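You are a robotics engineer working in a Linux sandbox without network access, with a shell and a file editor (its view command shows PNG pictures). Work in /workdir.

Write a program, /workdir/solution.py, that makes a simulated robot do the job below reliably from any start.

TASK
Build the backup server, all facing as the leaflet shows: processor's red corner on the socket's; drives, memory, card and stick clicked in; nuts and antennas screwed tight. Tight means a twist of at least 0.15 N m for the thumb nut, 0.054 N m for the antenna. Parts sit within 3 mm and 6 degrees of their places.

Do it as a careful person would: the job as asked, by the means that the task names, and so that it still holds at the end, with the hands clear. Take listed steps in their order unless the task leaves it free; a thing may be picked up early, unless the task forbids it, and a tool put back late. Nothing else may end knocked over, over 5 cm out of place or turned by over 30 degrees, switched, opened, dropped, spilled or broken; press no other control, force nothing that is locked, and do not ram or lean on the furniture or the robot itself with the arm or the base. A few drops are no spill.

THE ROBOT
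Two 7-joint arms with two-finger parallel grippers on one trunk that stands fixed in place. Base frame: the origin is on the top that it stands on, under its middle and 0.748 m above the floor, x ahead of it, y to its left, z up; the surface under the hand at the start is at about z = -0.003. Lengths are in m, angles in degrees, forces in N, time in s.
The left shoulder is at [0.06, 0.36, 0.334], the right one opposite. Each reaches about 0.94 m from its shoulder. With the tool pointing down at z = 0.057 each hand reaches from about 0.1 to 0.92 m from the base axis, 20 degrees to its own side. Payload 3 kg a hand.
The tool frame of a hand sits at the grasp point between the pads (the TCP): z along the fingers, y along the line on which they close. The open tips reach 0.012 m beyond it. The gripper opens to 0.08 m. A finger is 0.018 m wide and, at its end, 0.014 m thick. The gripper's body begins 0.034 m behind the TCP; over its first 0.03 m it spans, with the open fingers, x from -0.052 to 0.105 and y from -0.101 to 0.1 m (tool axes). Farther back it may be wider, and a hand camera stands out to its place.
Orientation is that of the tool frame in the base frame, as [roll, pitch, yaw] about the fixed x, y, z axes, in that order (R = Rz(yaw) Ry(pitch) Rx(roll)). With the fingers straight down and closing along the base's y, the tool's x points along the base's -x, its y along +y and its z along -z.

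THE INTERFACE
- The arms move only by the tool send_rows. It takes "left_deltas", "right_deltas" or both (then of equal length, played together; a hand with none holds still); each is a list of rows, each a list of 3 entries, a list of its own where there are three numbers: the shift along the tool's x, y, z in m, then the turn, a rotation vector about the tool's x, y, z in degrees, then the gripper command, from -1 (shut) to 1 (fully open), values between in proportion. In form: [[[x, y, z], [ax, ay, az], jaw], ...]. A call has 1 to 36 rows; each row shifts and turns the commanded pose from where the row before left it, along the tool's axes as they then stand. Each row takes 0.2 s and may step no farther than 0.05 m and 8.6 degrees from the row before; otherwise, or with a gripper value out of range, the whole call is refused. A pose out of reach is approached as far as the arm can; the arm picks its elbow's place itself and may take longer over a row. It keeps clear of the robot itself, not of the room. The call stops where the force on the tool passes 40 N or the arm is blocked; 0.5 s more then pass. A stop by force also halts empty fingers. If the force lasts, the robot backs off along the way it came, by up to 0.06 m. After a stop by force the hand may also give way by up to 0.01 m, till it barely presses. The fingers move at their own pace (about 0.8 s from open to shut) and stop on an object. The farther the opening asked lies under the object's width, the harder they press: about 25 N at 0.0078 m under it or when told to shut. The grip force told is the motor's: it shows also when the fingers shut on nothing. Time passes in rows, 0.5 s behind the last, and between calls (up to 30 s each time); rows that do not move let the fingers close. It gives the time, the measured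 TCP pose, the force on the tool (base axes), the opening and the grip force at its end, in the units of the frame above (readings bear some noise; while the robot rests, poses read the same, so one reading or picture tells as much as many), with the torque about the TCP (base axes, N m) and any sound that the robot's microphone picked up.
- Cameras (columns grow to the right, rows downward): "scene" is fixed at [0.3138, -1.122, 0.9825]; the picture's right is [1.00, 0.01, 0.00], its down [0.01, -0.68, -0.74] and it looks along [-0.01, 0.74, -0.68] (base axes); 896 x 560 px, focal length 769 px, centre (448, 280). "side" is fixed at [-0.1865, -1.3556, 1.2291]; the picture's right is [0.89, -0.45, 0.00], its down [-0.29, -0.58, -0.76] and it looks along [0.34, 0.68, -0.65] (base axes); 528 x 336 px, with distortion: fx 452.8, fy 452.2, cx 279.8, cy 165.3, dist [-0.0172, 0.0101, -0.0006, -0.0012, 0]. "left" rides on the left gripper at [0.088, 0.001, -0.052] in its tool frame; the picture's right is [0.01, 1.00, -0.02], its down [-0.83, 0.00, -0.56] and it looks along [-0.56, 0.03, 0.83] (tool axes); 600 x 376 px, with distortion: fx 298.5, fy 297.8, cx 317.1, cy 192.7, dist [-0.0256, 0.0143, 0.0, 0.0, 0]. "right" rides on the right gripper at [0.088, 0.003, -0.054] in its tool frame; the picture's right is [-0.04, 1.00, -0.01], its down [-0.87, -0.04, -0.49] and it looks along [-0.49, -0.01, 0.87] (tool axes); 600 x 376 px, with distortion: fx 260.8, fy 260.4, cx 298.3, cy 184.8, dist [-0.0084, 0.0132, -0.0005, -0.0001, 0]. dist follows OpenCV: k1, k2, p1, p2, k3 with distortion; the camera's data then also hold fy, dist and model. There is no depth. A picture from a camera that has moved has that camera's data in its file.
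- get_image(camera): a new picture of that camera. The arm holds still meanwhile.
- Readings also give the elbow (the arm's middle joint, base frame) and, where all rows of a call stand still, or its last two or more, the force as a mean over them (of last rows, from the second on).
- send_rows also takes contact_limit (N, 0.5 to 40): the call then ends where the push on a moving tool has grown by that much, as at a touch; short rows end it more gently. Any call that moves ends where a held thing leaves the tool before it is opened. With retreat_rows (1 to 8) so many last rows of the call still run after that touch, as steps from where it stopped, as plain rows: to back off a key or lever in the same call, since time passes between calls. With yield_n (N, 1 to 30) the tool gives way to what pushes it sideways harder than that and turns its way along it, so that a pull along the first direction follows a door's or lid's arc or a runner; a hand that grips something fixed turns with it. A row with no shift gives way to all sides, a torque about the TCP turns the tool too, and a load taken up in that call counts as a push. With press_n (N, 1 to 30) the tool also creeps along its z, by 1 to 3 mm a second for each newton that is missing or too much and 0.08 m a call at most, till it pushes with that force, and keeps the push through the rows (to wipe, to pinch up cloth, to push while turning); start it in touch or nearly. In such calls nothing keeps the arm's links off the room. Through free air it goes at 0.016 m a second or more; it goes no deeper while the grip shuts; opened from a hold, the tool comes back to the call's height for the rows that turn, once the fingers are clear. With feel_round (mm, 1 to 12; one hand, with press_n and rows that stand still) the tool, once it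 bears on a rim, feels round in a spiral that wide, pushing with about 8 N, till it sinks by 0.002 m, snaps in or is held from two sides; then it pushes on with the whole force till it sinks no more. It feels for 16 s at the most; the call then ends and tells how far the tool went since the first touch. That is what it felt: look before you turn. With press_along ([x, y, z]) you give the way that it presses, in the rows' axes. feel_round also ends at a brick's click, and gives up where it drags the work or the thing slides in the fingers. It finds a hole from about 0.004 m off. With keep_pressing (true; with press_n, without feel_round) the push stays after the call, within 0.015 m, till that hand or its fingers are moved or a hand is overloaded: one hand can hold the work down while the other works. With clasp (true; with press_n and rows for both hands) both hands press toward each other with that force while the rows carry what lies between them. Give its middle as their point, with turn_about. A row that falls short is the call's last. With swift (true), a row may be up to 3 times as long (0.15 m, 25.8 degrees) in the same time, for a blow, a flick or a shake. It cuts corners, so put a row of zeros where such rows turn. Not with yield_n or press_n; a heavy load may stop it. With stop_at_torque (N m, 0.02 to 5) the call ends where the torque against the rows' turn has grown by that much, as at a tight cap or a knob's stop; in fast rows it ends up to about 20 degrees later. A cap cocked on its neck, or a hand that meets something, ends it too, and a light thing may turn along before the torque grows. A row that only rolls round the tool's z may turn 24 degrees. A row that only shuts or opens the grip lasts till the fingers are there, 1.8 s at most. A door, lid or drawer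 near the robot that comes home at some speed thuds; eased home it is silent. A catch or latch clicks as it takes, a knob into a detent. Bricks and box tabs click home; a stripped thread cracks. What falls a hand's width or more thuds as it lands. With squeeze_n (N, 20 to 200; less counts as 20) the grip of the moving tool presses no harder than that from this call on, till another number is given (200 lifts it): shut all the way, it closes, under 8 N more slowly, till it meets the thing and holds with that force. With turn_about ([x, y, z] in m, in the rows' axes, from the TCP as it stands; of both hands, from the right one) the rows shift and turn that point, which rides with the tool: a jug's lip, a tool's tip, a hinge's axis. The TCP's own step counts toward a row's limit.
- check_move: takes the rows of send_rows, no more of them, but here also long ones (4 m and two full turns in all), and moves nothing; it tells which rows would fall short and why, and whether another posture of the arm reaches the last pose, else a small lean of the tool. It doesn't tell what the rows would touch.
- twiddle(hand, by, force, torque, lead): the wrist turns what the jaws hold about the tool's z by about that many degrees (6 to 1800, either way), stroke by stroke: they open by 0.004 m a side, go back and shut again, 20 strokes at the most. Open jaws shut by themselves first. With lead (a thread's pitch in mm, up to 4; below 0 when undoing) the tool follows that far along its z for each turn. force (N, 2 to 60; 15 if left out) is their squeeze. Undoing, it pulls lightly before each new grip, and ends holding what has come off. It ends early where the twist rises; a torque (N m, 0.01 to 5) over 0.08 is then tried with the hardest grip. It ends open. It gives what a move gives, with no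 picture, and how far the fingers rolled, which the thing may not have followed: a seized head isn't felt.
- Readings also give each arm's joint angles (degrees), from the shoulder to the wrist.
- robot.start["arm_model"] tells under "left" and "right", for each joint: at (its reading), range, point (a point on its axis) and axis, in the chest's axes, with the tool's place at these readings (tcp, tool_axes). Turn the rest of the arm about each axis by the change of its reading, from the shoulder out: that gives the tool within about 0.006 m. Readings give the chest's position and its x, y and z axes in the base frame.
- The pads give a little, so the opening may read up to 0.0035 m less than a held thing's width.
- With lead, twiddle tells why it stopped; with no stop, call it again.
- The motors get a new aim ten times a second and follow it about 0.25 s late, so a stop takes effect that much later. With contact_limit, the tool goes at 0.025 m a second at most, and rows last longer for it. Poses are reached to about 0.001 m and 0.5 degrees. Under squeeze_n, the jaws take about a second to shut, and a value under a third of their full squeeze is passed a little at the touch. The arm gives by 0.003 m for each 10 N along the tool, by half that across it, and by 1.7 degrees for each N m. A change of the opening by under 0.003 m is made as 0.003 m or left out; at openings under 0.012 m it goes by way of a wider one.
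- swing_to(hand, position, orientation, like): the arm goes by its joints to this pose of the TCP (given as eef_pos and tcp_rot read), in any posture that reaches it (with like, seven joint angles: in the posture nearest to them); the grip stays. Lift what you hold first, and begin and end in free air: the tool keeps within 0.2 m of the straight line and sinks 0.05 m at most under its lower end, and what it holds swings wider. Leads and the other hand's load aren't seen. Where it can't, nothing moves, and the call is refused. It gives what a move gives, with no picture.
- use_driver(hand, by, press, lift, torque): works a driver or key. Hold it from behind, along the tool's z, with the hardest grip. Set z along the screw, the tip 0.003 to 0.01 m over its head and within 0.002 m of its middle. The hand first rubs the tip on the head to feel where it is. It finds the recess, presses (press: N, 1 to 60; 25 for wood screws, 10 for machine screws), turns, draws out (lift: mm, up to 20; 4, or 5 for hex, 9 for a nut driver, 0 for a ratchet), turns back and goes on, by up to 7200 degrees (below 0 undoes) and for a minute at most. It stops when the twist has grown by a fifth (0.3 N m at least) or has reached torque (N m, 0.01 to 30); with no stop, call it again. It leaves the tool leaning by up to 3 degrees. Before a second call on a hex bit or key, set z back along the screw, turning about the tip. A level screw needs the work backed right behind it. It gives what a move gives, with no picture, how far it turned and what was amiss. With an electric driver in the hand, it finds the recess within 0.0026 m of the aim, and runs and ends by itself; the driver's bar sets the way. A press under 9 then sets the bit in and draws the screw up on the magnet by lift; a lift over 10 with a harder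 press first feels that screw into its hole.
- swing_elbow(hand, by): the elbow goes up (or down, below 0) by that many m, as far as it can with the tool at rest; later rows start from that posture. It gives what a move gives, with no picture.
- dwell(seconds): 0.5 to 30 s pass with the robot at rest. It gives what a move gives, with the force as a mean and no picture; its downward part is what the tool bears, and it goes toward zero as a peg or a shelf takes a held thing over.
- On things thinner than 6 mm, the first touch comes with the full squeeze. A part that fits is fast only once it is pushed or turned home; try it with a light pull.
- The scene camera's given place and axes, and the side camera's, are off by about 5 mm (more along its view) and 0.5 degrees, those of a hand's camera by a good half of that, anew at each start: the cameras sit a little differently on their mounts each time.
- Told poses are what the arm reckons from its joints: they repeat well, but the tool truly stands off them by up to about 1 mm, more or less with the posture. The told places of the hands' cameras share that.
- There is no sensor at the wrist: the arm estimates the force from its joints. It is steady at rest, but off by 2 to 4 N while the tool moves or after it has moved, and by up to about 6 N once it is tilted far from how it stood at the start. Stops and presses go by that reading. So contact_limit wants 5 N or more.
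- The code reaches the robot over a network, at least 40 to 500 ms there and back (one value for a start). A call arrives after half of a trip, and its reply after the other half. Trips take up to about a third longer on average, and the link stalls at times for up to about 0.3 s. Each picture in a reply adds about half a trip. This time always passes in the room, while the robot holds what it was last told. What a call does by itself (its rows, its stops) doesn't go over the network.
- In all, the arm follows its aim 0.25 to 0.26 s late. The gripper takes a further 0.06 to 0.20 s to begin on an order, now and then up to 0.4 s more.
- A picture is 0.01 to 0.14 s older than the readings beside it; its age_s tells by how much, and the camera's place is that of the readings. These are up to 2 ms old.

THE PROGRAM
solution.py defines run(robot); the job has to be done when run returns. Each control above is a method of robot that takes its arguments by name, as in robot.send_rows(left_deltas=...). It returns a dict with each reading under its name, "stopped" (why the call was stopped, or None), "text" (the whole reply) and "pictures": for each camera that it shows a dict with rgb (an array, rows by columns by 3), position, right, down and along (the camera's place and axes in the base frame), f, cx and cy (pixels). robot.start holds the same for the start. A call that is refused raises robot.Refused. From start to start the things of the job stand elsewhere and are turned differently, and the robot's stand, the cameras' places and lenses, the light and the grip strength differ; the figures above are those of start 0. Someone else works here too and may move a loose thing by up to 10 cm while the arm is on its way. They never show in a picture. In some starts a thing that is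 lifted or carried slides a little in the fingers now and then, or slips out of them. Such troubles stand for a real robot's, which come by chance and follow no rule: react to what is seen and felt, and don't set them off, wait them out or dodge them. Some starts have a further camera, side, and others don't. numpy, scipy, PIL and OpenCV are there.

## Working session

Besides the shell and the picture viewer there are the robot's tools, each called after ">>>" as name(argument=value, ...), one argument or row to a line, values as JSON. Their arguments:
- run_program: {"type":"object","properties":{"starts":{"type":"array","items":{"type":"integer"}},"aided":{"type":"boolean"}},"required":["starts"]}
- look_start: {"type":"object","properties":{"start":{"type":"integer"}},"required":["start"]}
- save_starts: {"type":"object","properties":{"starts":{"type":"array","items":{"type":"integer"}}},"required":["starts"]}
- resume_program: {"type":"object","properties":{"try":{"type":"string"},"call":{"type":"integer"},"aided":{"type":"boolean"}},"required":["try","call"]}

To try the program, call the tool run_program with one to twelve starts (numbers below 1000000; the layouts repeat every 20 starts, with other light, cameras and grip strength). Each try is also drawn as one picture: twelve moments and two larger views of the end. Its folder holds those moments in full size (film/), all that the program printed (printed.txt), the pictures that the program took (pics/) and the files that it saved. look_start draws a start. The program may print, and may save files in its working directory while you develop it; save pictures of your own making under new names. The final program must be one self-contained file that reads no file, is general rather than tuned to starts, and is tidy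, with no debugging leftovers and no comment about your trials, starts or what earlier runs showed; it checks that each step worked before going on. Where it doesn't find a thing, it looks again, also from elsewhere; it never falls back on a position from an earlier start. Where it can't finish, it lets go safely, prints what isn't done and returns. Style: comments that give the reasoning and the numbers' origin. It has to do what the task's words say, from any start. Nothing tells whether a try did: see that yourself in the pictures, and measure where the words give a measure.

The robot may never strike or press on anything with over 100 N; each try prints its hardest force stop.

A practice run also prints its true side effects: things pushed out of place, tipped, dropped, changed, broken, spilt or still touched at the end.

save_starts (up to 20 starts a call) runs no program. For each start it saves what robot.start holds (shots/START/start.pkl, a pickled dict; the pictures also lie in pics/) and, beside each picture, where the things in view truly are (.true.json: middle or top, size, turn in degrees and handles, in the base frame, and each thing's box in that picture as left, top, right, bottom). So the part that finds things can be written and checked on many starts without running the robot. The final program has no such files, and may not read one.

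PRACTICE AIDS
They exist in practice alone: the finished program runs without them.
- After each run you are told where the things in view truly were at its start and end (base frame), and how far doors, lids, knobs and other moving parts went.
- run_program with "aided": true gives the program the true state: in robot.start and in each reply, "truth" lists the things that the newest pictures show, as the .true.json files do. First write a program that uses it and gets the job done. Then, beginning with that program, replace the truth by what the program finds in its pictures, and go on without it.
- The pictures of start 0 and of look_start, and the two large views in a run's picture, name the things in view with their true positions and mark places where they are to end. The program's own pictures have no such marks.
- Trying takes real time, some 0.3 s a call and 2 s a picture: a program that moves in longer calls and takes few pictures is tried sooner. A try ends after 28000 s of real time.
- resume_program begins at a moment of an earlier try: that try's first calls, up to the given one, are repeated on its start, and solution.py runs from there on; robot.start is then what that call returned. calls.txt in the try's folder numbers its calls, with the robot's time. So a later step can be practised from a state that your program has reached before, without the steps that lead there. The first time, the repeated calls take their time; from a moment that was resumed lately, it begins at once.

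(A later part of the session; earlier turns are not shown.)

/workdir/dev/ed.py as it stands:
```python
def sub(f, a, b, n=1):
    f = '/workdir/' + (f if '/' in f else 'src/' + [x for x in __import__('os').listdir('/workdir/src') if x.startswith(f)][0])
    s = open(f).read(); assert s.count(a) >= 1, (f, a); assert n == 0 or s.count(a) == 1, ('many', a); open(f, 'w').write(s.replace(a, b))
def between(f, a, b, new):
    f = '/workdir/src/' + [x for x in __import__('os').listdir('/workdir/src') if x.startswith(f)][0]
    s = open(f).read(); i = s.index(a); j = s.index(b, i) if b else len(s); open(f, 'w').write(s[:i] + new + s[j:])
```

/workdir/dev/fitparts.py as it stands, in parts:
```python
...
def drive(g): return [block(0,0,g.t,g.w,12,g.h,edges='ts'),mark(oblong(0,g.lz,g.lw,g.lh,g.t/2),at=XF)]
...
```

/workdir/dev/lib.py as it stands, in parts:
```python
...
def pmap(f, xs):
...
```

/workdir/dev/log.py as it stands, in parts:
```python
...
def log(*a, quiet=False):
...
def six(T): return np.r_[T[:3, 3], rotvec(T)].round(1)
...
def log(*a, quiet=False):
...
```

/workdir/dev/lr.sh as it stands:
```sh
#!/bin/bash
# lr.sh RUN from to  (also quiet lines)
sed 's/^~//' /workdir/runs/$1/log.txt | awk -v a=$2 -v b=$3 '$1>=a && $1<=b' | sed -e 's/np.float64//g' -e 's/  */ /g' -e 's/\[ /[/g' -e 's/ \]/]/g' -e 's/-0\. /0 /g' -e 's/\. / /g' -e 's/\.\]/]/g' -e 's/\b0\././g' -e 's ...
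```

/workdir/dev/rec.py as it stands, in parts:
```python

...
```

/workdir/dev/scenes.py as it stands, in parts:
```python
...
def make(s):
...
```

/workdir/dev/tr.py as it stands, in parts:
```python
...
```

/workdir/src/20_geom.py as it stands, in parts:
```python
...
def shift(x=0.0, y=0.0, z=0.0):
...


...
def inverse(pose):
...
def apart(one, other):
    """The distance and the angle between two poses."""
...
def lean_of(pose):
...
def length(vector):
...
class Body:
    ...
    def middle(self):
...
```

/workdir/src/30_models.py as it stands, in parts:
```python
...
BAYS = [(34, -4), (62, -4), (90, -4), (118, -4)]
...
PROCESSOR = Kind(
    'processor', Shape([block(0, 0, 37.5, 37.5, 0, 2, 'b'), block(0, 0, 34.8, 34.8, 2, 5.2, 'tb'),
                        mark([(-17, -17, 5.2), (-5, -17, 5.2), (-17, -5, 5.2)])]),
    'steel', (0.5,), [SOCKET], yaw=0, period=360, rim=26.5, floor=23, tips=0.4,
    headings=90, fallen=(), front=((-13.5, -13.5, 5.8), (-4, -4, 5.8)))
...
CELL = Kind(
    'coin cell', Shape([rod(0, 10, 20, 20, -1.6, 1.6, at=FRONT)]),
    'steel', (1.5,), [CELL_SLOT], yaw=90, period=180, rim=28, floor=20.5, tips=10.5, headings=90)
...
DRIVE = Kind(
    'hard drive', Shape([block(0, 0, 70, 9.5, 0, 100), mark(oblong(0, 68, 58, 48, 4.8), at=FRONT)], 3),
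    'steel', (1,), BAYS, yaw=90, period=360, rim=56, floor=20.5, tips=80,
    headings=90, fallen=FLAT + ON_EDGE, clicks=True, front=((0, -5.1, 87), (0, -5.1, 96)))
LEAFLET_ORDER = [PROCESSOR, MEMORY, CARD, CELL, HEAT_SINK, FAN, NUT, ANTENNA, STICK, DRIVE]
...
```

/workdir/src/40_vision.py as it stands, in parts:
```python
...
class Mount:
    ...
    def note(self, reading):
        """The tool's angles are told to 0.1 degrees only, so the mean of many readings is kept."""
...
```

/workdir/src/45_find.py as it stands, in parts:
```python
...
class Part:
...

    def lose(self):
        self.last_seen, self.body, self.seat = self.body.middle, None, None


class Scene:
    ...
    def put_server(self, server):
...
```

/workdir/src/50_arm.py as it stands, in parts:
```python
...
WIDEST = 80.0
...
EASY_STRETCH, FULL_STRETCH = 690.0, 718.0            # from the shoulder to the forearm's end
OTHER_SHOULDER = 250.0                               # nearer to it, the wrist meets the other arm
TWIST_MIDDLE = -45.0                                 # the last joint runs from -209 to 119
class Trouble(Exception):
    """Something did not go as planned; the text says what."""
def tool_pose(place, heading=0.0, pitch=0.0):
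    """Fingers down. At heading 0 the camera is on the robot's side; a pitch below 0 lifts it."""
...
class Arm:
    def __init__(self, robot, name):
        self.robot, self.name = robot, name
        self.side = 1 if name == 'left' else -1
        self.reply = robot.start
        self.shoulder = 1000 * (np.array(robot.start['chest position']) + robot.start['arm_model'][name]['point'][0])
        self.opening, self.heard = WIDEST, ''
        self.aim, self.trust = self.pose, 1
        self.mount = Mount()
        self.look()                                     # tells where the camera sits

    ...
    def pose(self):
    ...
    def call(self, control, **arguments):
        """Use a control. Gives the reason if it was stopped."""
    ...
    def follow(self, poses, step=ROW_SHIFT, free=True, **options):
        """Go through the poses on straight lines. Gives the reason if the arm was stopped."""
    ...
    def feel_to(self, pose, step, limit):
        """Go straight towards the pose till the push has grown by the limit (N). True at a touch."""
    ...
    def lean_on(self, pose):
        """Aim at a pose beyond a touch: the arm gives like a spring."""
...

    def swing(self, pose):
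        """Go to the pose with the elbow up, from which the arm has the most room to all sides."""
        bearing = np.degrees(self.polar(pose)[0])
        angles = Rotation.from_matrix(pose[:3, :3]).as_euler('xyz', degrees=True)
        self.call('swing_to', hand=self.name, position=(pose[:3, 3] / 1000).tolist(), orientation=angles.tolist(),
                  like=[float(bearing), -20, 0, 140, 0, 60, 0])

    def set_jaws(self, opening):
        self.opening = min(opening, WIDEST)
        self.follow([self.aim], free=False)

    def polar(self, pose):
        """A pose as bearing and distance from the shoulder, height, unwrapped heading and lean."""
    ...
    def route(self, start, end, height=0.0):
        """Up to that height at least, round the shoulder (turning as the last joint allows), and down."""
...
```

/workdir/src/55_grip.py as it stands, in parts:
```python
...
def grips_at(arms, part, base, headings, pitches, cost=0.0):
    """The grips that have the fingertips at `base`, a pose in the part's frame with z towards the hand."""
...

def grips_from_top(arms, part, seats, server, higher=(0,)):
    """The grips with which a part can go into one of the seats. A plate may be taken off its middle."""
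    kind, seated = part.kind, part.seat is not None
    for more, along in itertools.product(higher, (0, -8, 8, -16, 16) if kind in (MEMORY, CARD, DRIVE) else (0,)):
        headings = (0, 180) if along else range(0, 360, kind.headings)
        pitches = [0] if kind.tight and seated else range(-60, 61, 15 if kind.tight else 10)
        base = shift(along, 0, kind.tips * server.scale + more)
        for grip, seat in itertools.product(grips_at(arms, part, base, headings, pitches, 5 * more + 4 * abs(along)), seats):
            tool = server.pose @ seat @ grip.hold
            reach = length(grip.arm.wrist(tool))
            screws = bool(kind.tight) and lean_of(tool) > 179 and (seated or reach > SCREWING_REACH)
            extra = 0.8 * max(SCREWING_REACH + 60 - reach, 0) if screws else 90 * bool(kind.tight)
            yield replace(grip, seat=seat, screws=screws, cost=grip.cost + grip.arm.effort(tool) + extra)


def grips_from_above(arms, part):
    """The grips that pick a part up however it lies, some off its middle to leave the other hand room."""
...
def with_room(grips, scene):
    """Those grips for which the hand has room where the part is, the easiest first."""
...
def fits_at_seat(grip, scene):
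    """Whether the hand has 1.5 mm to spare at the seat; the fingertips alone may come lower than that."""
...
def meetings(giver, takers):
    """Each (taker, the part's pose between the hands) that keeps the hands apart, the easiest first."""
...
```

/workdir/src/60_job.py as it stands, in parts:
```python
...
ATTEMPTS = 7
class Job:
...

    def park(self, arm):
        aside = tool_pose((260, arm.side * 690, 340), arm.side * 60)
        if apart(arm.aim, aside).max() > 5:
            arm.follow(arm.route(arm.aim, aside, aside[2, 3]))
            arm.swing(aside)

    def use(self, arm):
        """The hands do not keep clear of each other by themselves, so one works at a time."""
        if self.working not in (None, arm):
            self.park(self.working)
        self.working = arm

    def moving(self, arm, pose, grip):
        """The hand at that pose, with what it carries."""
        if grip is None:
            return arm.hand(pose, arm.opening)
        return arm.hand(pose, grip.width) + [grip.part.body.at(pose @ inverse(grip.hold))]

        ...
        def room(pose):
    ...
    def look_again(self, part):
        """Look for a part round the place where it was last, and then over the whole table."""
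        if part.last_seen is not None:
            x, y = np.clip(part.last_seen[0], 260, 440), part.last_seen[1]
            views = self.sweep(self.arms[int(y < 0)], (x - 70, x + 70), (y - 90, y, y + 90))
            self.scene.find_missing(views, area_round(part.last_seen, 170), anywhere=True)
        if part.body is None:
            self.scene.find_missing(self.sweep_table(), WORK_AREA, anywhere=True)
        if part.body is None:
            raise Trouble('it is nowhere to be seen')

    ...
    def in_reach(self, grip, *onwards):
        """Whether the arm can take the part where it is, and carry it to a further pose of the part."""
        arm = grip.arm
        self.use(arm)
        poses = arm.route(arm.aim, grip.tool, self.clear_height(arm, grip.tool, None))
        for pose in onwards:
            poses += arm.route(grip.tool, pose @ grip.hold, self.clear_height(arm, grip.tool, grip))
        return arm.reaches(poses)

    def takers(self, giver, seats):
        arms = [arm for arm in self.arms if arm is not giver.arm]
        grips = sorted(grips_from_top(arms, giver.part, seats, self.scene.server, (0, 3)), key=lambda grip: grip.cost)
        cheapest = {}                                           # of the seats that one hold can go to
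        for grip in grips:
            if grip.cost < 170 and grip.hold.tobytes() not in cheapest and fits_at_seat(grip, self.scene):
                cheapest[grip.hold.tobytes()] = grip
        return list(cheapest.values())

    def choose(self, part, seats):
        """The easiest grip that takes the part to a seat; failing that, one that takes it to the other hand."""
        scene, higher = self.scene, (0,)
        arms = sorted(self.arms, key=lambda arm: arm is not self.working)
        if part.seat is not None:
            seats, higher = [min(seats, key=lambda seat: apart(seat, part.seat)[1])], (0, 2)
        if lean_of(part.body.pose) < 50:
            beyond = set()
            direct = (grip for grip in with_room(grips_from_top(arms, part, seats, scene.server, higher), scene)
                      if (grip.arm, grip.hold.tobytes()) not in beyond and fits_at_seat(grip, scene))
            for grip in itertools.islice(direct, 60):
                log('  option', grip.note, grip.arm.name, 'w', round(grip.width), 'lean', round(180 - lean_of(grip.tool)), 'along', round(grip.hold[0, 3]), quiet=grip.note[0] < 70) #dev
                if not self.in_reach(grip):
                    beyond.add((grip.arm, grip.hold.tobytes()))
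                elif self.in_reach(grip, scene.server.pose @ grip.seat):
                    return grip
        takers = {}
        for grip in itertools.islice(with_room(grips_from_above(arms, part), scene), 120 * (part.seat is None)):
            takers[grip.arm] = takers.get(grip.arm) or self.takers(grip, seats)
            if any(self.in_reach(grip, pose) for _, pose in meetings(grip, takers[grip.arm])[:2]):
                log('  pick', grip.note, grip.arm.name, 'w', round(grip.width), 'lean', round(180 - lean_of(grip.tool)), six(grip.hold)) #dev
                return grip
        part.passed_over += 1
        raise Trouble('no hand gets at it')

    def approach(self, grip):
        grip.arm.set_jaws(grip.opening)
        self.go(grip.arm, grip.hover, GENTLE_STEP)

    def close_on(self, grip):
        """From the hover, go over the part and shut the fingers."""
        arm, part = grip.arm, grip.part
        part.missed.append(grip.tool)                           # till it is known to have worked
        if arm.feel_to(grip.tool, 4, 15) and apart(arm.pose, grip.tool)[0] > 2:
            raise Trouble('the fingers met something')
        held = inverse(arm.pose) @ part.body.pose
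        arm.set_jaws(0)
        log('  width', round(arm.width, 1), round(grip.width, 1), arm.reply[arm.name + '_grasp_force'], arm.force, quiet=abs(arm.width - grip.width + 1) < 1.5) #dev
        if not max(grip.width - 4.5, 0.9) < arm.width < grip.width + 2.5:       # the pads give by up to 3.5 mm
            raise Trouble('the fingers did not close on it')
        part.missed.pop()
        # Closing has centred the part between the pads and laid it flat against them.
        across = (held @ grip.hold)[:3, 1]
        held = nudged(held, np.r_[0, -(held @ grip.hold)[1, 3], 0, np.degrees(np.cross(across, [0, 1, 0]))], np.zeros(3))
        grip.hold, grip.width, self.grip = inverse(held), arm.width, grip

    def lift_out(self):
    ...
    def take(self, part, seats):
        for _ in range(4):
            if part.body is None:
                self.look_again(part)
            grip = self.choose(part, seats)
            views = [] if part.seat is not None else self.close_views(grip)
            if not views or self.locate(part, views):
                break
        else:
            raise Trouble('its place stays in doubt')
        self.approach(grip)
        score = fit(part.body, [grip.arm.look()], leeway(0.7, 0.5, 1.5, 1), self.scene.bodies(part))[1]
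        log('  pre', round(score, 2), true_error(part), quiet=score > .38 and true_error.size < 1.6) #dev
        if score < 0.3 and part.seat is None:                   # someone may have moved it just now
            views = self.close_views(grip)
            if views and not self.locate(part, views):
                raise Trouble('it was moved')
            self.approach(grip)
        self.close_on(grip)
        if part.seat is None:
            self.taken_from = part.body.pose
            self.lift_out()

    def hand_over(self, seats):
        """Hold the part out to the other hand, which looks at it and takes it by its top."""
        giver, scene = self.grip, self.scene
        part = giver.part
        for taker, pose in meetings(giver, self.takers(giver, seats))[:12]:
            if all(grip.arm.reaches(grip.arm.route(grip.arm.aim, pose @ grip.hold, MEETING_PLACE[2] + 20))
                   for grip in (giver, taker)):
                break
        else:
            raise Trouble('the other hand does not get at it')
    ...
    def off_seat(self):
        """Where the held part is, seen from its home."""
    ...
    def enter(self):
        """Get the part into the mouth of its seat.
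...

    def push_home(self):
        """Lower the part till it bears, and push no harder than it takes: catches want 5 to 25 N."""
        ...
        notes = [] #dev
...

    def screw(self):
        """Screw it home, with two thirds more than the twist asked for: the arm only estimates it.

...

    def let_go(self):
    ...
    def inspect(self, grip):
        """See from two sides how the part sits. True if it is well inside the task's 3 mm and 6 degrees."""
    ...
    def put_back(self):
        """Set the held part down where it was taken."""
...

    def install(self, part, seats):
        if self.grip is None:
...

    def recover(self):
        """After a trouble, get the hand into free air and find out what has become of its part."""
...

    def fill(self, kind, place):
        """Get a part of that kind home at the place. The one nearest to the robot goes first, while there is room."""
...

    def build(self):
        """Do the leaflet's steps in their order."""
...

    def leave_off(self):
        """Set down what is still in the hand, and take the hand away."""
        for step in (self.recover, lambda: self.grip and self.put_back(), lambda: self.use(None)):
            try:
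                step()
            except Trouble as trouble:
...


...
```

View /workdir/v/a.png

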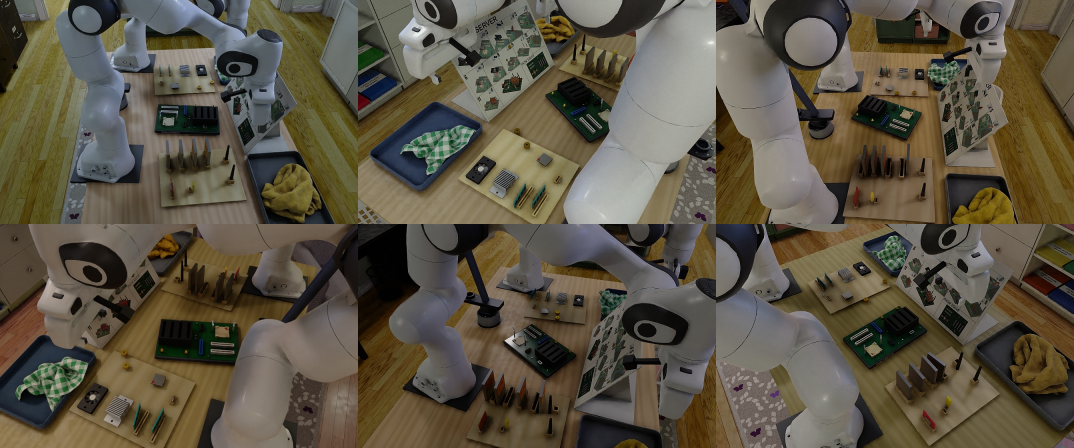

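```bash
cd /workdir && cat > /tmp/e1.py <<'EOF'
exec(open('/workdir/dev/ed.py').read())
sub('50','OTHER_SHOULDER = 250.0 ','OTHER_SHOULDER = 215.0 ')
between('50','    def swing(','    def set_jaws(','''    def swing(self, pose, first_joint=None):
        """Go to the pose with the first joint near that angle; else with the elbow up, where it has most room."""
        bearing = float(np.degrees(self.polar(pose)[0]))
        first_joint = bearing if first_joint is None else first_joint
        angles = Rotation.from_matrix(pose[:3, :3]).as_euler('xyz', degrees=True)
        self.call('swing_to', hand=self.name, position=(pose[:3, 3] / 1000).tolist(), orientation=angles.tolist(),
                  like=[first_joint, -20, bearing - first_joint, 140, 0, 60, 0])

''')
sub('50','''        self.opening, self.heard = WIDEST, ''
''','''        self.aside = tool_pose((260, self.side * 690, 340), self.side * 60)
        self.opening, self.heard = WIDEST, ''
''')
between('60','    def park(','    def moving(','''    def park(self, arm):
        """Take the hand aside, and turn the narrow side of the shoulder to the work."""
        if apart(arm.aim, arm.aside).max() > 5:
            arm.follow(arm.route(arm.aim, arm.aside, arm.aside[2, 3]))
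        arm.swing(arm.aside, -45 * arm.side)

    def use(self, arm):
        """The hands do not keep clear of each other by themselves, so one works at a time."""
        if arm is not self.working:
            if self.working is not None:
                self.park(self.working)
            arm.swing(arm.aside)
            self.working = arm

''')
sub('60',"lambda: self.use(None)):","lambda: self.working and self.park(self.working)):")
sub('60','''        for step in (self.recover, lambda: self.grip and self.put_back(), lambda: self.working and self.park(self.working)):
''','''        for step in (self.recover, lambda: self.grip and self.put_back(),
                     lambda: self.working and self.park(self.working)):
''')
sub('55','def grips_from_top(arms, part, seats, server, higher=(0,)):','def grips_from_top(arms, part, seats, server):')
sub('55','"""The grips with which a part can go into one of the seats. A plate may be taken off its middle."""','"""The grips with which a part can go into one of the seats; at need higher up, or off a plate\'s middle."""')
sub('55','itertools.product(higher, (0, -8','itertools.product((0, 3), (0, -8')
sub('55','''        for grip, seat in itertools.product(grips_at(arms, part, base, headings, pitches, 5 * more + 4 * abs(along)), seats):
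''','''        cost = 150 * more / (kind.shape.high[2] - kind.tips) + 4 * abs(along)
        for grip, seat in itertools.product(grips_at(arms, part, base, headings, pitches, cost), seats):
''')
sub('60','self.scene.server, (0, 3)), key','self.scene.server), key')
between('60','    def choose(','    def approach(','''    def grip_to_seat(self, arms, part, seats):
        """The easiest grip that takes the part straight to one of the seats, if there is any."""
        scene, beyond = self.scene, set()
        grips = (grip for grip in with_room(grips_from_top(arms, part, seats, scene.server), scene)
                 if (grip.arm, grip.hold.tobytes()) not in beyond and fits_at_seat(grip, scene))
        for grip in itertools.islice(grips, 60):
            log('  option', grip.note, grip.arm.name, 'w', round(grip.width), 'lean', round(180 - lean_of(grip.tool)), 'along', round(grip.hold[0, 3]), quiet=grip.note[0] < 70) #dev
            if not self.in_reach(grip):
                beyond.add((grip.arm, grip.hold.tobytes()))
            elif self.in_reach(grip, scene.server.pose @ grip.seat):
                return grip
        return None

    def grip_to_hand(self, arms, part, seats):
        """The easiest grip that takes the part to the other hand, if there is any."""
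        takers = {arm: self.takers(arm, part, seats) for arm in arms}
        for grip in itertools.islice(with_room(grips_from_above(arms, part), self.scene), 120):
            if any(self.in_reach(grip, pose) for _, pose in meetings(grip, takers[grip.arm])[:2]):
                log('  pick', grip.note, grip.arm.name, 'w', round(grip.width), 'lean', round(180 - lean_of(grip.tool)), six(grip.hold)) #dev
                return grip
        return None

    def make_room(self, part):
        """The tall drives may keep the hands off a part. Stand one in a bay, to be clicked in when its turn comes."""
        drives = [other for other in self.scene.parts if other.kind is DRIVE]
        if part.kind is DRIVE or not any(drive.body and drive.seat is None
                                         and length(drive.body.middle - part.body.middle) < 200 for drive in drives):
            return False
        log('  MAKE ROOM') #dev
        self.fill(DRIVE, [bay for bay in BAYS if not any(drive.sits_at(bay) for drive in drives)][-1], loosely=True)
        return True

    def choose(self, part, seats):
        if part.seat is not None:
            seats = [min(seats, key=lambda seat: apart(seat, part.seat)[1])]
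        while True:
            if part.body is None:
                self.look_again(part)
            arms = sorted(self.arms, key=lambda arm: arm is not self.working)
            grip = self.grip_to_seat(arms, part, seats) if lean_of(part.body.pose) < 50 else None
            if grip is None and part.seat is None:
                if lean_of(part.body.pose) < 8 and self.make_room(part):
                    continue
                grip = self.grip_to_hand(arms, part, seats)
                if grip is None and self.make_room(part):
                    continue
            if grip is None:
                part.passed_over += 1
                raise Trouble('no hand gets at it')
            return grip

''')
sub('60','''    def takers(self, giver, seats):
        arms = [arm for arm in self.arms if arm is not giver.arm]
        grips = sorted(grips_from_top(arms, giver.part, seats''','''    def takers(self, giving_arm, part, seats):
        arms = [arm for arm in self.arms if arm is not giving_arm]
        grips = sorted(grips_from_top(arms, part, seats''')
sub('60','self.takers(giver, seats))[:12]','self.takers(giver.arm, part, seats))[:12]')
sub('60','''        part = giver.part
        for taker, pose''','''        part, other = giver.part, self.arms[giver.arm is self.arms[0]]
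        other.swing(other.aside)
        for taker, pose''')
sub('60','''            if part.body is None:
                self.look_again(part)
            grip = self.choose(part, seats)
            views =''','''            grip = self.choose(part, seats)
            views =''')
sub('60','''        arm = grip.arm
        self.use(arm)
        poses = arm.route(arm.aim, grip.tool,''','''        arm = grip.arm
        self.use(arm)
        poses = arm.route(arm.aim, grip.tool,''')
sub('45','''    def lose(self):''','''    def sits_at(self, place):
        return self.seat is not None and length(self.seat[:2, 3] / self.body.scale - place) < 8

    def lose(self):''')
sub('60','''        grip.hold, grip.width, self.grip = inverse(held), arm.width, grip
''','''        grip.hold, grip.width, self.grip, arm.heard = inverse(held), arm.width, grip, ''
''')
between('60','    def push_home(','    def screw(','''    def lower(self):
        """Lower the part in its seat till it bears."""
        for height, step in ((10, 4), (-1.5, 1.6)):
            if self.off_seat()[2, 3] > height + 2:
                self.grip.arm.feel_to(shift(z=height - self.off_seat()[2, 3]) @ self.grip.arm.aim, step, 12)

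    def push_home(self):
        """Push no harder than it takes: catches want 5 to 25 N. True if it feels and sounds like home."""
        arm, kind = self.grip.arm, self.grip.part.kind
        hardest, stalled = 32 if kind.clicks else 20 if kind is CELL else 0, 0
        notes = [] #dev
        for _ in range(30):
            height, force = self.off_seat()[2, 3], arm.force
            home = 'snap' in arm.heard if kind.clicks else height < 1
            stalled = stalled + 1 if length(force) > max(hardest, 12) else 0
            notes.append((round(height, 1), round(force[2]))) #dev
            bears = (arm.pose - arm.aim)[2, 3] > 1.2 and force[2] > 4
            if bears and (home or not hardest) or stalled > 3 or height < -5:       # the last: it slides in the fingers
                break
            # A millimetre more is 3 to 6 N. The arm bends aside under a push; 0.1 mm a newton undoes most of that.
            aside = 0.1 * (force[:2] - force[:2].clip(-2, 2))
            arm.lean_on(shift(*aside, 0 if stalled else -1) @ arm.aim)
        log('  pushed', len(notes), *notes[:-1][-2:], notes[-1], force[:2], six(self.off_seat()), arm.heard, quiet=len(notes) < 12 and abs(height) < 1.2) #dev
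        arm.lean_on(shift(z=(arm.pose - arm.aim)[2, 3] - 0.3) @ arm.aim)
        return home and abs(height) < 1.5 and kind is not PROCESSOR     # its socket is too shallow to go by feel

''')
between('60','    def install(','    def recover(','''    def install(self, part, seats, loosely):
        if self.grip is None:
            self.take(part, seats)
        if self.grip.seat is None:
            self.hand_over(seats)
        grip = self.grip
        if part.seat is None:
            self.enter()
        self.lower()
        if loosely or part.kind.tight and not grip.screws:
            self.let_go()
            if not loosely:                         # it stands on its post till a hand comes that can screw it
                self.install(part, seats, False)
            return
        sure = self.push_home()
        if part.kind.tight:
            sure = self.screw()
        self.let_go()
        if not sure and not self.inspect(grip):
            raise Trouble('it is not home')
        part.seat, part.home = grip.seat, True
        self.scene.put_server(self.scene.server)

''')
between('60','    def fill(','    def build(','''    def fill(self, kind, place, loosely=False):
        """Get a part of that kind home at the place. The one nearest to the robot goes first, while there is room."""
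        scene, part, held = self.scene, None, 0
        seats = [scene.seat(kind, place, angle) for angle in range(0, 360, kind.period)]
        for attempt in range(ATTEMPTS):
            try:
                if attempt:
                    self.recover()
                    held = held + 1 if self.grip else 0
                    if held == 2:
                        self.put_back()
                free = [other for other in scene.parts if other.kind is kind and (other.seat is None or other.sits_at(place))]
                part = min(free, key=lambda other: (other.seat is None, other.passed_over, other is not part,
                                                    other.body.middle[0] if other.body else 0))
                log('==', kind.name, part.body and part.body.middle.round(), '%ds' % REC.t) #dev
                return self.install(part, seats, loosely)
            except Trouble as trouble:
                why = trouble
                log('  TROUBLE', str(trouble)[:80]) #dev
            except Exception: log(__import__('traceback').format_exc()[-700:]); why = 'CRASH'; break #dev
        raise Trouble(f'{kind.name}: {why}')

''')
EOF
python3 /tmp/e1.py; cat > /tmp/t.py <<'EOF'
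exec(open('/workdir/dev/scenes.py').read())
def one(s):
    global log
    out=[]; log=lambda *a,**k:None
    job=make(s); sc=job.scene; job.in_reach=lambda *a:True; job.look_again=None
    sc.parts=[p for p in sc.parts if p.body]
    def install(part,seats,loosely):
        t=time.time(); g=job.choose(part,seats)
        if g.note[0]>100 or loosely or g.seat is None: out.append('%s%s c%d room%.0f %s w%d l%d a%d %s%.0fs'%(part.kind.name[-6:],'*'*loosely,*g.note,g.arm.name[0],g.width,180.1-lean_of(g.tool),g.hold[0,3],'HAND'*(g.seat is None),time.time()-t))
        part.seat=g.seat if g.seat is not None else seats[0]; sc.put_server(sc.server)
        if part.kind.tight and not g.screws: install(part,seats,False)
    job.install=install
    for k in LEAFLET_ORDER:
        for pl in k.places[:sum(p.kind is k for p in sc.parts)]:
            try: job.fill(k,pl)
            except Trouble as t: out.append('FAIL %s'%t)
    return '%d: '%s+' | '.join(out)
class REC: t=0
print('\n'.join(pmap(one,[6,8,9,11,12,16])))
EOF
python3 /tmp/t.py
```

```text
6:  drive* c115 room15 l w72 l10 a0 0s | k card c127 room7 l w55 l10 a0 3s | n cell c104 room10 r w20 l20 a0 0s |  stick c137 room14 l w7 l20 a0 0s
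8: k card c188 room12 r w5 l10 a0 1s | ntenna c142 room10 r w9 l30 a0 1s
9:  drive* c24 room18 l w72 l0 a0 0s | k card c174 room4 l w56 l0 a0 3s |  stick c107 room6 l w7 l20 a0 0s
11: module c169 room11 r w3 l20 a-16 1s | k card c104 room22 r w5 l40 a0 1s
12: k card c126 room12 l w5 l20 a0 1s | n cell c146 room8 l w3 l40 a0 0s
16: k card c297 room5 r w5 l50 a0 1s |  stick c106 room21 r w7 l50 a0 0s
```

```bash
cd /workdir && cat > /tmp/e1.py <<'EOF'
exec(open('/workdir/dev/ed.py').read())
sub('60','''                    if held == 2:
''','''                    if held == 2 or held and self.grip.part is not part:
''')
EOF
python3 /tmp/e1.py; dev/build.sh rec.py log.py; cp -r src /tmp/src_v3a
```

```text
(no output)
```

>>> run_program(
  starts=[45,46,48,51,56,59],
  aided=true,
)

```text
start 45: the program ran to its end; ended at 1875 s after 924 calls; force stops 1, the hardest at 40 N; side effects: none; picture: runs/020_start45/film.png
truly, at the start (base frame, m): backup server middle [0.335, -0.009, 0.028], turned 175.0 degrees; processor middle [0.307, 0.156, 0.009], turned -165.0 degrees; heat sink middle [0.384, 0.274, 0.011], turned -97.0 degrees; cooling fan middle [0.468, 0.265, 0.003], turned -97.0 degrees; hard drive middle [0.217, -0.336, 0.044], turned -4.0 degrees; hard drive middle [0.263, -0.339, 0.044], turned -4.0 degrees; hard drive middle [0.31, -0.342, 0.044], turned -4.0 degrees; hard drive middle [0.356, -0.345, 0.044], turned -4.0 degrees; memory module middle [0.25, 0.308, 0.013], turned 83.0 degrees; memory module middle [0.296, 0.299, 0.013], turned 92.0 degrees; network card middle [0.212, -0.452, 0.02], turned 176.0 degrees; boot stick middle [0.295, -0.439, 0.022], turned 76.0 degrees; thumb nut middle [0.362, 0.143, 0.005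], turned 144.0 degrees; antenna middle [0.446, -0.349, 0.044], turned 127.0 degrees; thumb nut middle [0.385, 0.109, 0.005], turned -51.0 degrees; antenna middle [0.42, -0.442, 0.044], turned 176.0 degrees
truly, at the end (base frame, m): backup server middle [0.332, -0.007, 0.028], turned 175.0 degrees; coin cell middle [0.266, 0.206, 0.007], turned -14.0 degrees; processor middle [0.412, 0.02, 0.014], turned 175.0 degrees; heat sink middle [0.411, 0.02, 0.03], turned -5.0 degrees; cooling fan middle [0.411, 0.019, 0.048], turned -5.0 degrees; hard drive middle [0.3, -0.001, 0.057], turned 175.0 degrees; hard drive middle [0.274, 0.001, 0.057], turned 175.0 degrees; hard drive middle [0.248, 0.003, 0.057], turned 176.0 degrees; hard drive middle [0.222, 0.005, 0.057], turned 176.0 degrees; memory module middle [0.405, -0.063, 0.026], turned -4.0 degrees; memory module middle [0.407, -0.036, 0.026], turned -4.0 degrees; network card middle [0.339, -0.045, 0.032], turned 175.0 degrees; boot stick middle [0.266, 0.06, 0.034], turned -4.0 degrees; thumb nut middle [0.445, 0.017, 0.062], turned 0.0 degrees; antenna middle [0.219, -0.062, 0.065], turned -22.0 degrees; thumb nut middle [0.378, 0.023, 0.061], turned 48.0 degrees
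While leaving off: the hand fell short
Not done: coin cell

start 46: the program ran to its end; ended at 2402 s after 1232 calls; force stops 59, the hardest at 72 N; side effects: server nut0 is still touched; picture: runs/020_start46/film.png
truly, at the start (base frame, m): backup server middle [0.297, 0.071, 0.04], turned 152.0 degrees; coin cell middle [0.235, 0.314, 0.017], turned -14.0 degrees; processor middle [0.31, 0.268, 0.018], turned -11.0 degrees; heat sink middle [0.391, 0.401, 0.021], turned -95.0 degrees; cooling fan middle [0.483, 0.393, 0.012], turned -95.0 degrees; hard drive middle [0.22, -0.206, 0.058], turned -2.0 degrees; hard drive middle [0.254, -0.209, 0.058], turned -5.0 degrees; hard drive middle [0.288, -0.21, 0.058], turned -6.0 degrees; hard drive middle [0.378, -0.204, 0.058], turned -6.0 degrees; memory module middle [0.259, 0.419, 0.023], turned 85.0 degrees; memory module middle [0.291, 0.418, 0.023], turned 87.0 degrees; network card middle [0.194, -0.332, 0.031], turned 175.0 degrees; boot stick middle [0.25, -0.336, 0.033], turned 82.0 degrees; thumb nut middle [0.35, 0.224, 0.015], turned -136.0 degrees; antenna middle [0.431, -0.235, 0.058], turned -85.0 degrees; thumb nut middle [0.44, 0.226, 0.015], turned 21.0 degrees
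truly, at the end (base frame, m): backup server middle [0.296, 0.072, 0.04], turned 153.0 degrees; coin cell middle [0.33, 0.112, 0.03], turned -30.0 degrees; processor middle [0.31, 0.27, 0.018], turned -12.0 degrees; heat sink middle [0.389, 0.066, 0.04], turned -27.0 degrees; cooling fan middle [0.389, 0.066, 0.063], turned -27.0 degrees; hard drive middle [0.19, 0.131, 0.071], turned 153.0 degrees; hard drive middle [0.216, 0.118, 0.072], turned 153.0 degrees; hard drive middle [0.241, 0.105, 0.071], turned 153.0 degrees; hard drive middle [0.378, -0.204, 0.058], turned -6.0 degrees; memory module middle [0.346, -0.016, 0.037], turned -27.0 degrees; memory module middle [0.361, 0.011, 0.037], turned -27.0 degrees; network card middle [0.194, -0.332, 0.031], turned 175.0 degrees; boot stick middle [0.25, -0.336, 0.033], turned 82.0 degrees; thumb nut middle [0.421, 0.049, 0.074], turned 23.0 degrees; antenna middle [0.431, -0.235, 0.058], turned -85.0 degrees; thumb nut middle [0.44, 0.226, 0.015], turned 21.0 degrees
TIME UP

start 48: the program ran to its end; ended at 1908 s after 952 calls; force stops 7, the hardest at 103 N; side effects: none; picture: runs/020_start48/film.png
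truly, at the start (base frame, m): backup server middle [0.305, -0.149, 0.039], turned 178.0 degrees; coin cell middle [0.237, 0.131, 0.016], turned -14.0 degrees; processor middle [0.288, 0.094, 0.017], turned -5.0 degrees; heat sink middle [0.363, 0.229, 0.02], turned -92.0 degrees; cooling fan middle [0.457, 0.226, 0.011], turned -92.0 degrees; hard drive middle [0.253, -0.388, 0.057], turned 1.0 degrees; hard drive middle [0.289, -0.394, 0.057], turned 0.0 degrees; hard drive middle [0.357, -0.385, 0.057], turned 1.0 degrees; hard drive middle [0.409, -0.384, 0.057], turned 1.0 degrees; memory module middle [0.209, 0.238, 0.022], turned 73.0 degrees; memory module middle [0.28, 0.237, 0.022], turned -92.0 degrees; network card middle [0.27, -0.514, 0.03], turned -172.0 degrees; boot stick middle [0.326, -0.499, 0.032], turned 96.0 degrees; thumb nut middle [0.345, 0.107, 0.014], turned -53.0 degrees; antenna middle [0.485, -0.419, 0.057], turned -2.0 degrees; thumb nut middle [0.449, 0.066, 0.014], turned -34.0 degrees
truly, at the end (base frame, m): backup server middle [0.303, -0.15, 0.039], turned 178.0 degrees; coin cell middle [0.318, -0.099, 0.029], turned -2.0 degrees; processor middle [0.391, -0.115, 0.024], turned 178.0 degrees; heat sink middle [0.391, -0.115, 0.042], turned 178.0 degrees; cooling fan middle [0.392, -0.115, 0.063], turned 178.0 degrees; hard drive middle [0.268, -0.144, 0.071], turned 178.0 degrees; hard drive middle [0.239, -0.144, 0.071], turned 178.0 degrees; hard drive middle [0.209, -0.143, 0.071], turned 178.0 degrees; hard drive middle [0.18, -0.142, 0.071], turned 178.0 degrees; memory module middle [0.386, -0.236, 0.017], turned -2.0 degrees; memory module middle [0.389, -0.178, 0.036], turned 178.0 degrees; network card middle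 [0.313, -0.192, 0.045], turned 178.0 degrees; boot stick middle [0.226, -0.078, 0.047], turned 179.0 degrees; thumb nut middle [0.429, -0.116, 0.076], turned -77.0 degrees; antenna middle [0.263, -0.22, 0.084], turned -34.0 degrees; thumb nut middle [0.354, -0.114, 0.079], turned -160.0 degrees
Not done: memory module, antenna

start 51: the program ran to its end; ended at 1679 s after 744 calls; force stops 0; side effects: none; picture: runs/020_start51/film.png
truly, at the start (base frame, m): backup server middle [0.279, -0.097, 0.033], turned -26.0 degrees; processor middle [0.221, 0.136, 0.014], turned -163.0 degrees; heat sink middle [0.262, 0.269, 0.016], turned -80.0 degrees; cooling fan middle [0.345, 0.283, 0.008], turned -80.0 degrees; hard drive middle [0.203, -0.362, 0.049], turned 3.0 degrees; hard drive middle [0.244, -0.362, 0.049], turned 7.0 degrees; hard drive middle [0.317, -0.35, 0.049], turned 6.0 degrees; hard drive middle [0.384, -0.341, 0.049], turned 10.0 degrees; memory module middle [0.119, 0.245, 0.018], turned 88.0 degrees; memory module middle [0.198, 0.261, 0.018], turned 103.0 degrees; network card middle [0.24, -0.476, 0.025], turned -174.0 degrees; boot stick middle [0.314, -0.457, 0.027], turned -84.0 degrees; thumb nut middle [0.28, 0.148, 0.01], turned -75.0 degrees; antenna middle [0.418, -0.359, 0.049], turned 155.0 degrees; thumb nut middle [0.291, 0.109, 0.01], turned 148.0 degrees; antenna middle [0.443, -0.431, 0.049], turned -174.0 degrees
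truly, at the end (base frame, m): backup server middle [0.278, -0.095, 0.033], turned -27.0 degrees; coin cell middle [0.247, -0.132, 0.024], turned -26.0 degrees; processor middle [0.194, -0.09, 0.019], turned -27.0 degrees; heat sink middle [0.194, -0.09, 0.035], turned -27.0 degrees; cooling fan middle [0.194, -0.09, 0.056], turned 154.0 degrees; hard drive middle [0.305, -0.113, 0.062], turned -27.0 degrees; hard drive middle [0.329, -0.124, 0.062], turned -27.0 degrees; hard drive middle [0.352, -0.136, 0.062], turned -27.0 degrees; hard drive middle [0.375, -0.148, 0.062], turned -26.0 degrees; memory module middle [0.232, -0.015, 0.031], turned 153.0 degrees; memory module middle [0.219, -0.04, 0.031], turned 154.0 degrees; network card middle [0.286, -0.057, 0.038], turned -27.0 degrees; boot stick middle [0.314, -0.182, 0.039], turned -27.0 degrees; thumb nut middle [0.224, -0.105, 0.066], turned -147.0 degrees; antenna middle [0.337, -0.053, 0.07], turned -35.0 degrees; thumb nut middle [0.34, 0.191, 0.01], turned 150.0 degrees
While leaving off: the hand fell short
Not done: thumb nut

start 56: the program ran to its end; ended at 2012 s after 1017 calls; force stops 0; side effects: none; picture: runs/020_start56/film.png
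truly, at the start (base frame, m): backup server middle [0.268, -0.037, 0.03], turned -12.0 degrees; processor middle [0.325, 0.184, 0.01], turned -5.0 degrees; heat sink middle [0.398, 0.307, 0.012], turned -95.0 degrees; cooling fan middle [0.484, 0.3, 0.005], turned -95.0 degrees; hard drive middle [0.224, -0.301, 0.047], turned -5.0 degrees; hard drive middle [0.272, -0.304, 0.047], turned -5.0 degrees; hard drive middle [0.301, -0.299, 0.047], turned -7.0 degrees; hard drive middle [0.352, -0.293, 0.047], turned -2.0 degrees; memory module middle [0.258, 0.333, 0.014], turned 72.0 degrees; memory module middle [0.343, 0.312, 0.014], turned 82.0 degrees; network card middle [0.217, -0.42, 0.022], turned 175.0 degrees; boot stick middle [0.304, -0.421, 0.024], turned 90.0 degrees; thumb nut middle [0.39, 0.147, 0.007], turned -104.0 degrees; antenna middle [0.415, -0.33, 0.047], turned -77.0 degrees; thumb nut middle [0.501, 0.171, 0.007], turned 66.0 degrees; antenna middle [0.431, -0.413, 0.047], turned 175.0 degrees
truly, at the end (base frame, m): backup server middle [0.267, -0.026, 0.03], turned -16.0 degrees; processor middle [0.181, -0.036, 0.016], turned -17.0 degrees; heat sink middle [0.182, -0.036, 0.032], turned 164.0 degrees; cooling fan middle [0.181, -0.036, 0.054], turned 163.0 degrees; hard drive middle [0.297, -0.038, 0.059], turned -16.0 degrees; hard drive middle [0.323, -0.046, 0.059], turned -16.0 degrees; hard drive middle [0.349, -0.054, 0.059], turned -16.0 degrees; hard drive middle [0.374, -0.061, 0.059], turned -17.0 degrees; memory module middle [0.206, 0.046, 0.028], turned -16.0 degrees; memory module middle [0.198, 0.019, 0.027], turned -16.0 degrees; network card middle [0.268, 0.014, 0.036], turned -17.0 degrees; boot stick middle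 [0.319, -0.107, 0.036], turned 164.0 degrees; thumb nut middle [0.148, -0.026, 0.064], turned -175.0 degrees; antenna middle [0.319, 0.027, 0.068], turned 150.0 degrees; thumb nut middle [0.213, -0.046, 0.072], turned 35.0 degrees; antenna middle [0.392, 0.005, 0.068], turned 70.0 degrees
Not done: thumb nut

start 59: the program ran to its end; ended at 2003 s after 1002 calls; force stops 0; side effects: none; picture: runs/020_start59/film.png
truly, at the start (base frame, m): backup server middle [0.312, -0.113, 0.035], turned -68.0 degrees; processor middle [0.324, 0.142, 0.015], turned 5.0 degrees; heat sink middle [0.386, 0.275, 0.017], turned -88.0 degrees; cooling fan middle [0.474, 0.279, 0.009], turned -88.0 degrees; hard drive middle [0.265, -0.356, 0.052], turned -5.0 degrees; hard drive middle [0.333, -0.347, 0.052], turned 2.0 degrees; hard drive middle [0.382, -0.345, 0.052], turned 2.0 degrees; hard drive middle [0.431, -0.343, 0.052], turned 2.0 degrees; memory module middle [0.246, 0.267, 0.019], turned 99.0 degrees; memory module middle [0.292, 0.26, 0.019], turned 93.0 degrees; network card middle [0.292, -0.471, 0.027], turned -178.0 degrees; boot stick middle [0.363, -0.45, 0.029], turned -97.0 degrees; thumb nut middle [0.544, 0.149, 0.005], turned -96.0 degrees; antenna middle [0.519, -0.329, 0.052], turned -63.0 degrees; thumb nut middle [0.498, 0.118, 0.011], turned 179.0 degrees; antenna middle [0.508, -0.438, 0.052], turned -178.0 degrees
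truly, at the end (base frame, m): backup server middle [0.286, -0.131, 0.035], turned -42.0 degrees; processor middle [0.202, -0.104, 0.021], turned -42.0 degrees; heat sink middle [0.201, -0.103, 0.038], turned -42.0 degrees; cooling fan middle [0.201, -0.103, 0.058], turned -42.0 degrees; hard drive middle [0.308, -0.156, 0.065], turned -42.0 degrees; hard drive middle [0.328, -0.174, 0.065], turned -42.0 degrees; hard drive middle [0.349, -0.192, 0.065], turned -42.0 degrees; hard drive middle [0.369, -0.211, 0.065], turned -42.0 degrees; memory module middle [0.26, -0.038, 0.032], turned -42.0 degrees; memory module middle [0.241, -0.06, 0.032], turned -42.0 degrees; network card middle [0.304, -0.095, 0.04], turned -42.0 degrees; boot stick middle [0.298, -0.228, 0.043], turned -42.0 degrees; thumb nut middle [0.544, 0.149, 0.005], turned -96.0 degrees; antenna middle [0.414, -0.157, 0.074], turned -166.0 degrees; thumb nut middle [0.175, -0.08, 0.069], turned -67.0 degrees; antenna middle [0.356, -0.105, 0.074], turned 103.0 degrees
Not done: thumb nut, thumb nut
```

```bash
cd /workdir; python3 dev/tr.py 020_start45 020_start46 020_start48 020_start51 020_start56 020_start59
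```

```text
--- 020_start45
266 263s memory module | it is not home x3
374 493s memory module | stopped in row 1 (right hand): the force on  
456 625s coin cell | the hand fell short x7
504 625s coin cell | GIVEN UP 
634 991s thumb nut | it was moved 
662 1020s thumb nut | it turns too hard, or the strokes slip, at a 
--- 020_start46
213 134s processor | it does not enter its seat x7
807 1256s processor | GIVEN UP 
1014 1726s hard drive | no hand gets at it 
1026 1802s network card | no hand gets at it x6
1086 1906s network card | GIVEN UP 
1216 2108s thumb nut | it turns too hard, or the strokes slip, at a 
--- 020_start48
137 121s processor | stopped in row 1 (right hand): the force on  
159 224s processor | stopped in row 2 (right hand): the force on  
277 279s memory module | it is not home 
287 421s memory module | the fingers did not close on it 
300 432s memory module | the hand fell short x3
334 537s memory module | the fingers did not close on it 
344 578s memory module | the hand fell short 
344 578s memory module | GIVEN UP 
607 1285s antenna | the hand fell short x2
639 1378s antenna | no hand gets at it x5
739 1388s antenna | GIVEN UP 
--- 020_start51
384 608s thumb nut | the hand fell short x7
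432 608s thumb nut | GIVEN UP 
505 697s thumb nut | it did not come tight 
--- 020_start56
387 730s thumb nut | the server is not where it was 
402 771s thumb nut | the grip shut on nothing 
497 1019s thumb nut | it is nowhere to be seen x5
813 1388s thumb nut | GIVEN UP 
--- 020_start59
303 485s heat sink | stopped in row 4 (left hand): the held thing 
339 515s heat sink | stopped in row 18 (left hand): the held thin 
446 673s thumb nut | the grip shut on nothing 
507 960s thumb nut | the server is not where it was 
586 1045s thumb nut | it is nowhere to be seen x3
766 1348s thumb nut | no hand gets at it x2
778 1382s thumb nut | GIVEN UP 
783 1425s thumb nut | no hand gets at it x7
789 1458s thumb nut | GIVEN UP 
```

```bash
cd /workdir
dev/lr.sh 020_start46 95 215 150 | grep -v STOP | head -12;  dev/lr.sh 020_start46 95 215 190 | grep STOP | head -2; echo; dev/lr.sh 020_start48 95 160 190 | head -20; echo; dev/lr.sh 020_start45 150 300 170 | head -14
```

```text
100 server [296.8 70.8 -2.2 0 0 152.4] 1.0246052689154883 17 leaflet [544.4 10.8 1.9 0 0 -3.9]
100 found cooling fan .75 1 (array([.35, .75]), array([483.5, 393.5, 6.3, 0 , 0 , 84.8]), '[-.6 .4 -.4]')
100 found heat sink .76 1 (array([.29, .77]), array([391.4, 401.7, 6.6, 0 , 0 , 84.8]), '[-.8 .3 .1]')
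100 found memory module .58 1 (array([.53, .58]), array([290.9, 418.3, 6.8, 0 , 0 , 87.2]), '[-.3 -.1 -.2]')
100 found memory module .53 0 (array([.47, .53]), array([259.3, 418.8, 6 , 0 , 0 , 85]), '[.1 .3 .7]')
100 found hard drive .71 1 (array([.62, .71]), array([287.9, -209.5, 6.7, 0 , 0 , 84.2]), '[-.5 -.1 .1]')
100 found hard drive .7 1 (array([.68, .7]), array([378.2, -204 , 6.5, 0 , 0 , 83.9]), '[-.1 .1 .3]')
100 found hard drive .6 1 (array([.55, .6]), array([253.9, -208.3, 6.7, 0 , 0 , 84.9]), '[-.7 -.2 .1]')
100 found hard drive .58 1 (array([.4 , .58]), array([219.9, -205.9, 6.8, 0 , 0 , 87.8]), '[-.1 -.1 -0]')
100 found network card .64 1 (array([.39, .64]), array([195.4, -331.5, 7.2, 0 , 0 , -95.2]), '[.6 0 -.8] y0 t2')
100 found boot stick .59 1 (array([.48, .59]), array([250.4, -336.1, 6.2, 0 , 0 , 82.1]), '[.1 .4 .4]')
100 found antenna .65 1 (array([.69, .65]), array([431.5, -234.6, 5.3, 0 , 0 , -.5]), '[-.5 -.4 1.5]')
135 STOP  5 (right hand):  at 40 N  [389 64 36]
147 STOP  6 (right hand):  at 40 N  [388 64 36]

100 server [304.7 -149 -3.7 0 0 178.2] 1.0444460252009713 16 leaflet [568.5 -152.6 0 0 0 3.4]
100 found cooling fan .67 1 (array([.36, .67]), array([457.3, 226.3, 5 , 0 , 0 , 88.2]), '[-.3 .3 -.3]')
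100 found heat sink .58 1 (array([.2 , .72]), array([363.3, 229.1, 4.7, 0 , 0 , 88.3]), '[-.1 .3 .7]')
100 found memory module .63 1 (array([.71, .63]), array([209.5, 237.8, 5.2, 0 , 0 , 73.2]), '[.1 .5 .1]')
100 found memory module .54 0 (array([.59, .54]), array([280.1, 237 , 5.2, 0 , 0 , 88.4]), '[0 .1 .1]')
100 found hard drive .62 1 (array([.51, .62]), array([409 , -384.1, 4.6, 0 , 0 , 91.3]), '[.1 0 .2]')
100 found hard drive .62 1 (array([.77, .62]), array([288.3, -394.4, 5.1, 0 , 0 , 89.9]), '[.4 -.7 -.3]')
100 found hard drive .54 0 (array([.6 , .54]), array([252.4, -388.1, 5.1, 0 , 0 , 91.4]), '[.1 -.6 -.3]')
100 found hard drive .54 0 (array([.72, .54]), array([356.7, -385.3, 4.9, 0 , 0 , 91.2]), '[.3 -.3 -.1]')
100 found network card .45 0 (array([.21, .54]), array([268.6, -514.7, 4.5, 0 , 0 , -81.6]), '[-.5 2.8 .5] y0 t5')
100 found boot stick .59 1 (array([.71, .59]), array([325.9, -499.2, 4.6, 0 , 0 , 97.3]), '[.1 -.2 .5] y-1 t0')
100 found antenna .75 1 (array([.66, .75]), array([484.6, -418.8, 4.9, 0 , 0 , .1]), '[.4 -.2 -.1]')
100 found antenna .61 1 (array([.62, .61]), array([489.8, -486.4, 4.7, 0 , 0 , .1]), '[-4.7 67.5 .1]')
100 found processor .56 1 (array([.32, .56]), array([288.6, 93.8, 14.8, 0 , 0 , -4.8]), '[-.7 .2 -.5]')
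100 found thumb nut .65 1 (array([.59, .65]), array([448.4, 65.6, 5.1, 0 , 0 , 75.7]), '[.5 -.4 .5]')
100 found thumb nut .6 1 (array([.72, .6]), array([344.8, 107 , 5.4, 0 , 0 , .9]), '[.2 0 .2]')
100 found coin cell .58 1 (array([.36, .58]), array([236.9, 131.4, 5.2, 0 , 0 , 76.1]), '[-.4 -.2 .3]')
100 == processor [289 94 17] 121s
112 located 2 [.4 .3 -.1 0 0 -0] .67 .27 0 [-1.1 -.1 -.4] [1.16, -.01, -.01, -.01]
115 pre .71 [-1.1 -.1 -.4]

151 server 2 [0 .1 .2 0 0 0] .52
153 entered 1 [.4 .4 -2.5]
164 pushed 11 ((3.0), 21) ((3.0), 21) ((.9), 18) [-.3 0] [-.4 -.1 .9 .5 -.3 .1] snap
167 == memory module [296 298 13] 263s
175 located 2 [.3 -.5 -.3 0 0 -.2] .74 .27 0 [.5 .1 .6] y1 t0 
178 pre .81 [.5 .1 .6] y1 t0
180 width 63.3 63.5 30.4 [.3 -1.2 .8]
183 server 1 [0 .1 0 0 0 -.2] .74
185 server 2 [0 0 0 0 0 -0] .54
227 entered 21 [.3 .3 -1.9] [.1 .2 -1.7] [-.5 -.4 -2.4]
257 pushed 30 ((-2.9), 36) ((-3.0), 36) ((-3.0), 34) [-2.6 -1.6] [-.7 .3 -3 .4 -.3 .1] 
266 server 2 [0 .1 .2 0 0 -0] .71
266 seated [-.2 1.9 -1.1] 9.0 .61 true [-1.4 -1.6 4.8] y0 t10
266 TROUBLE it is not home
```

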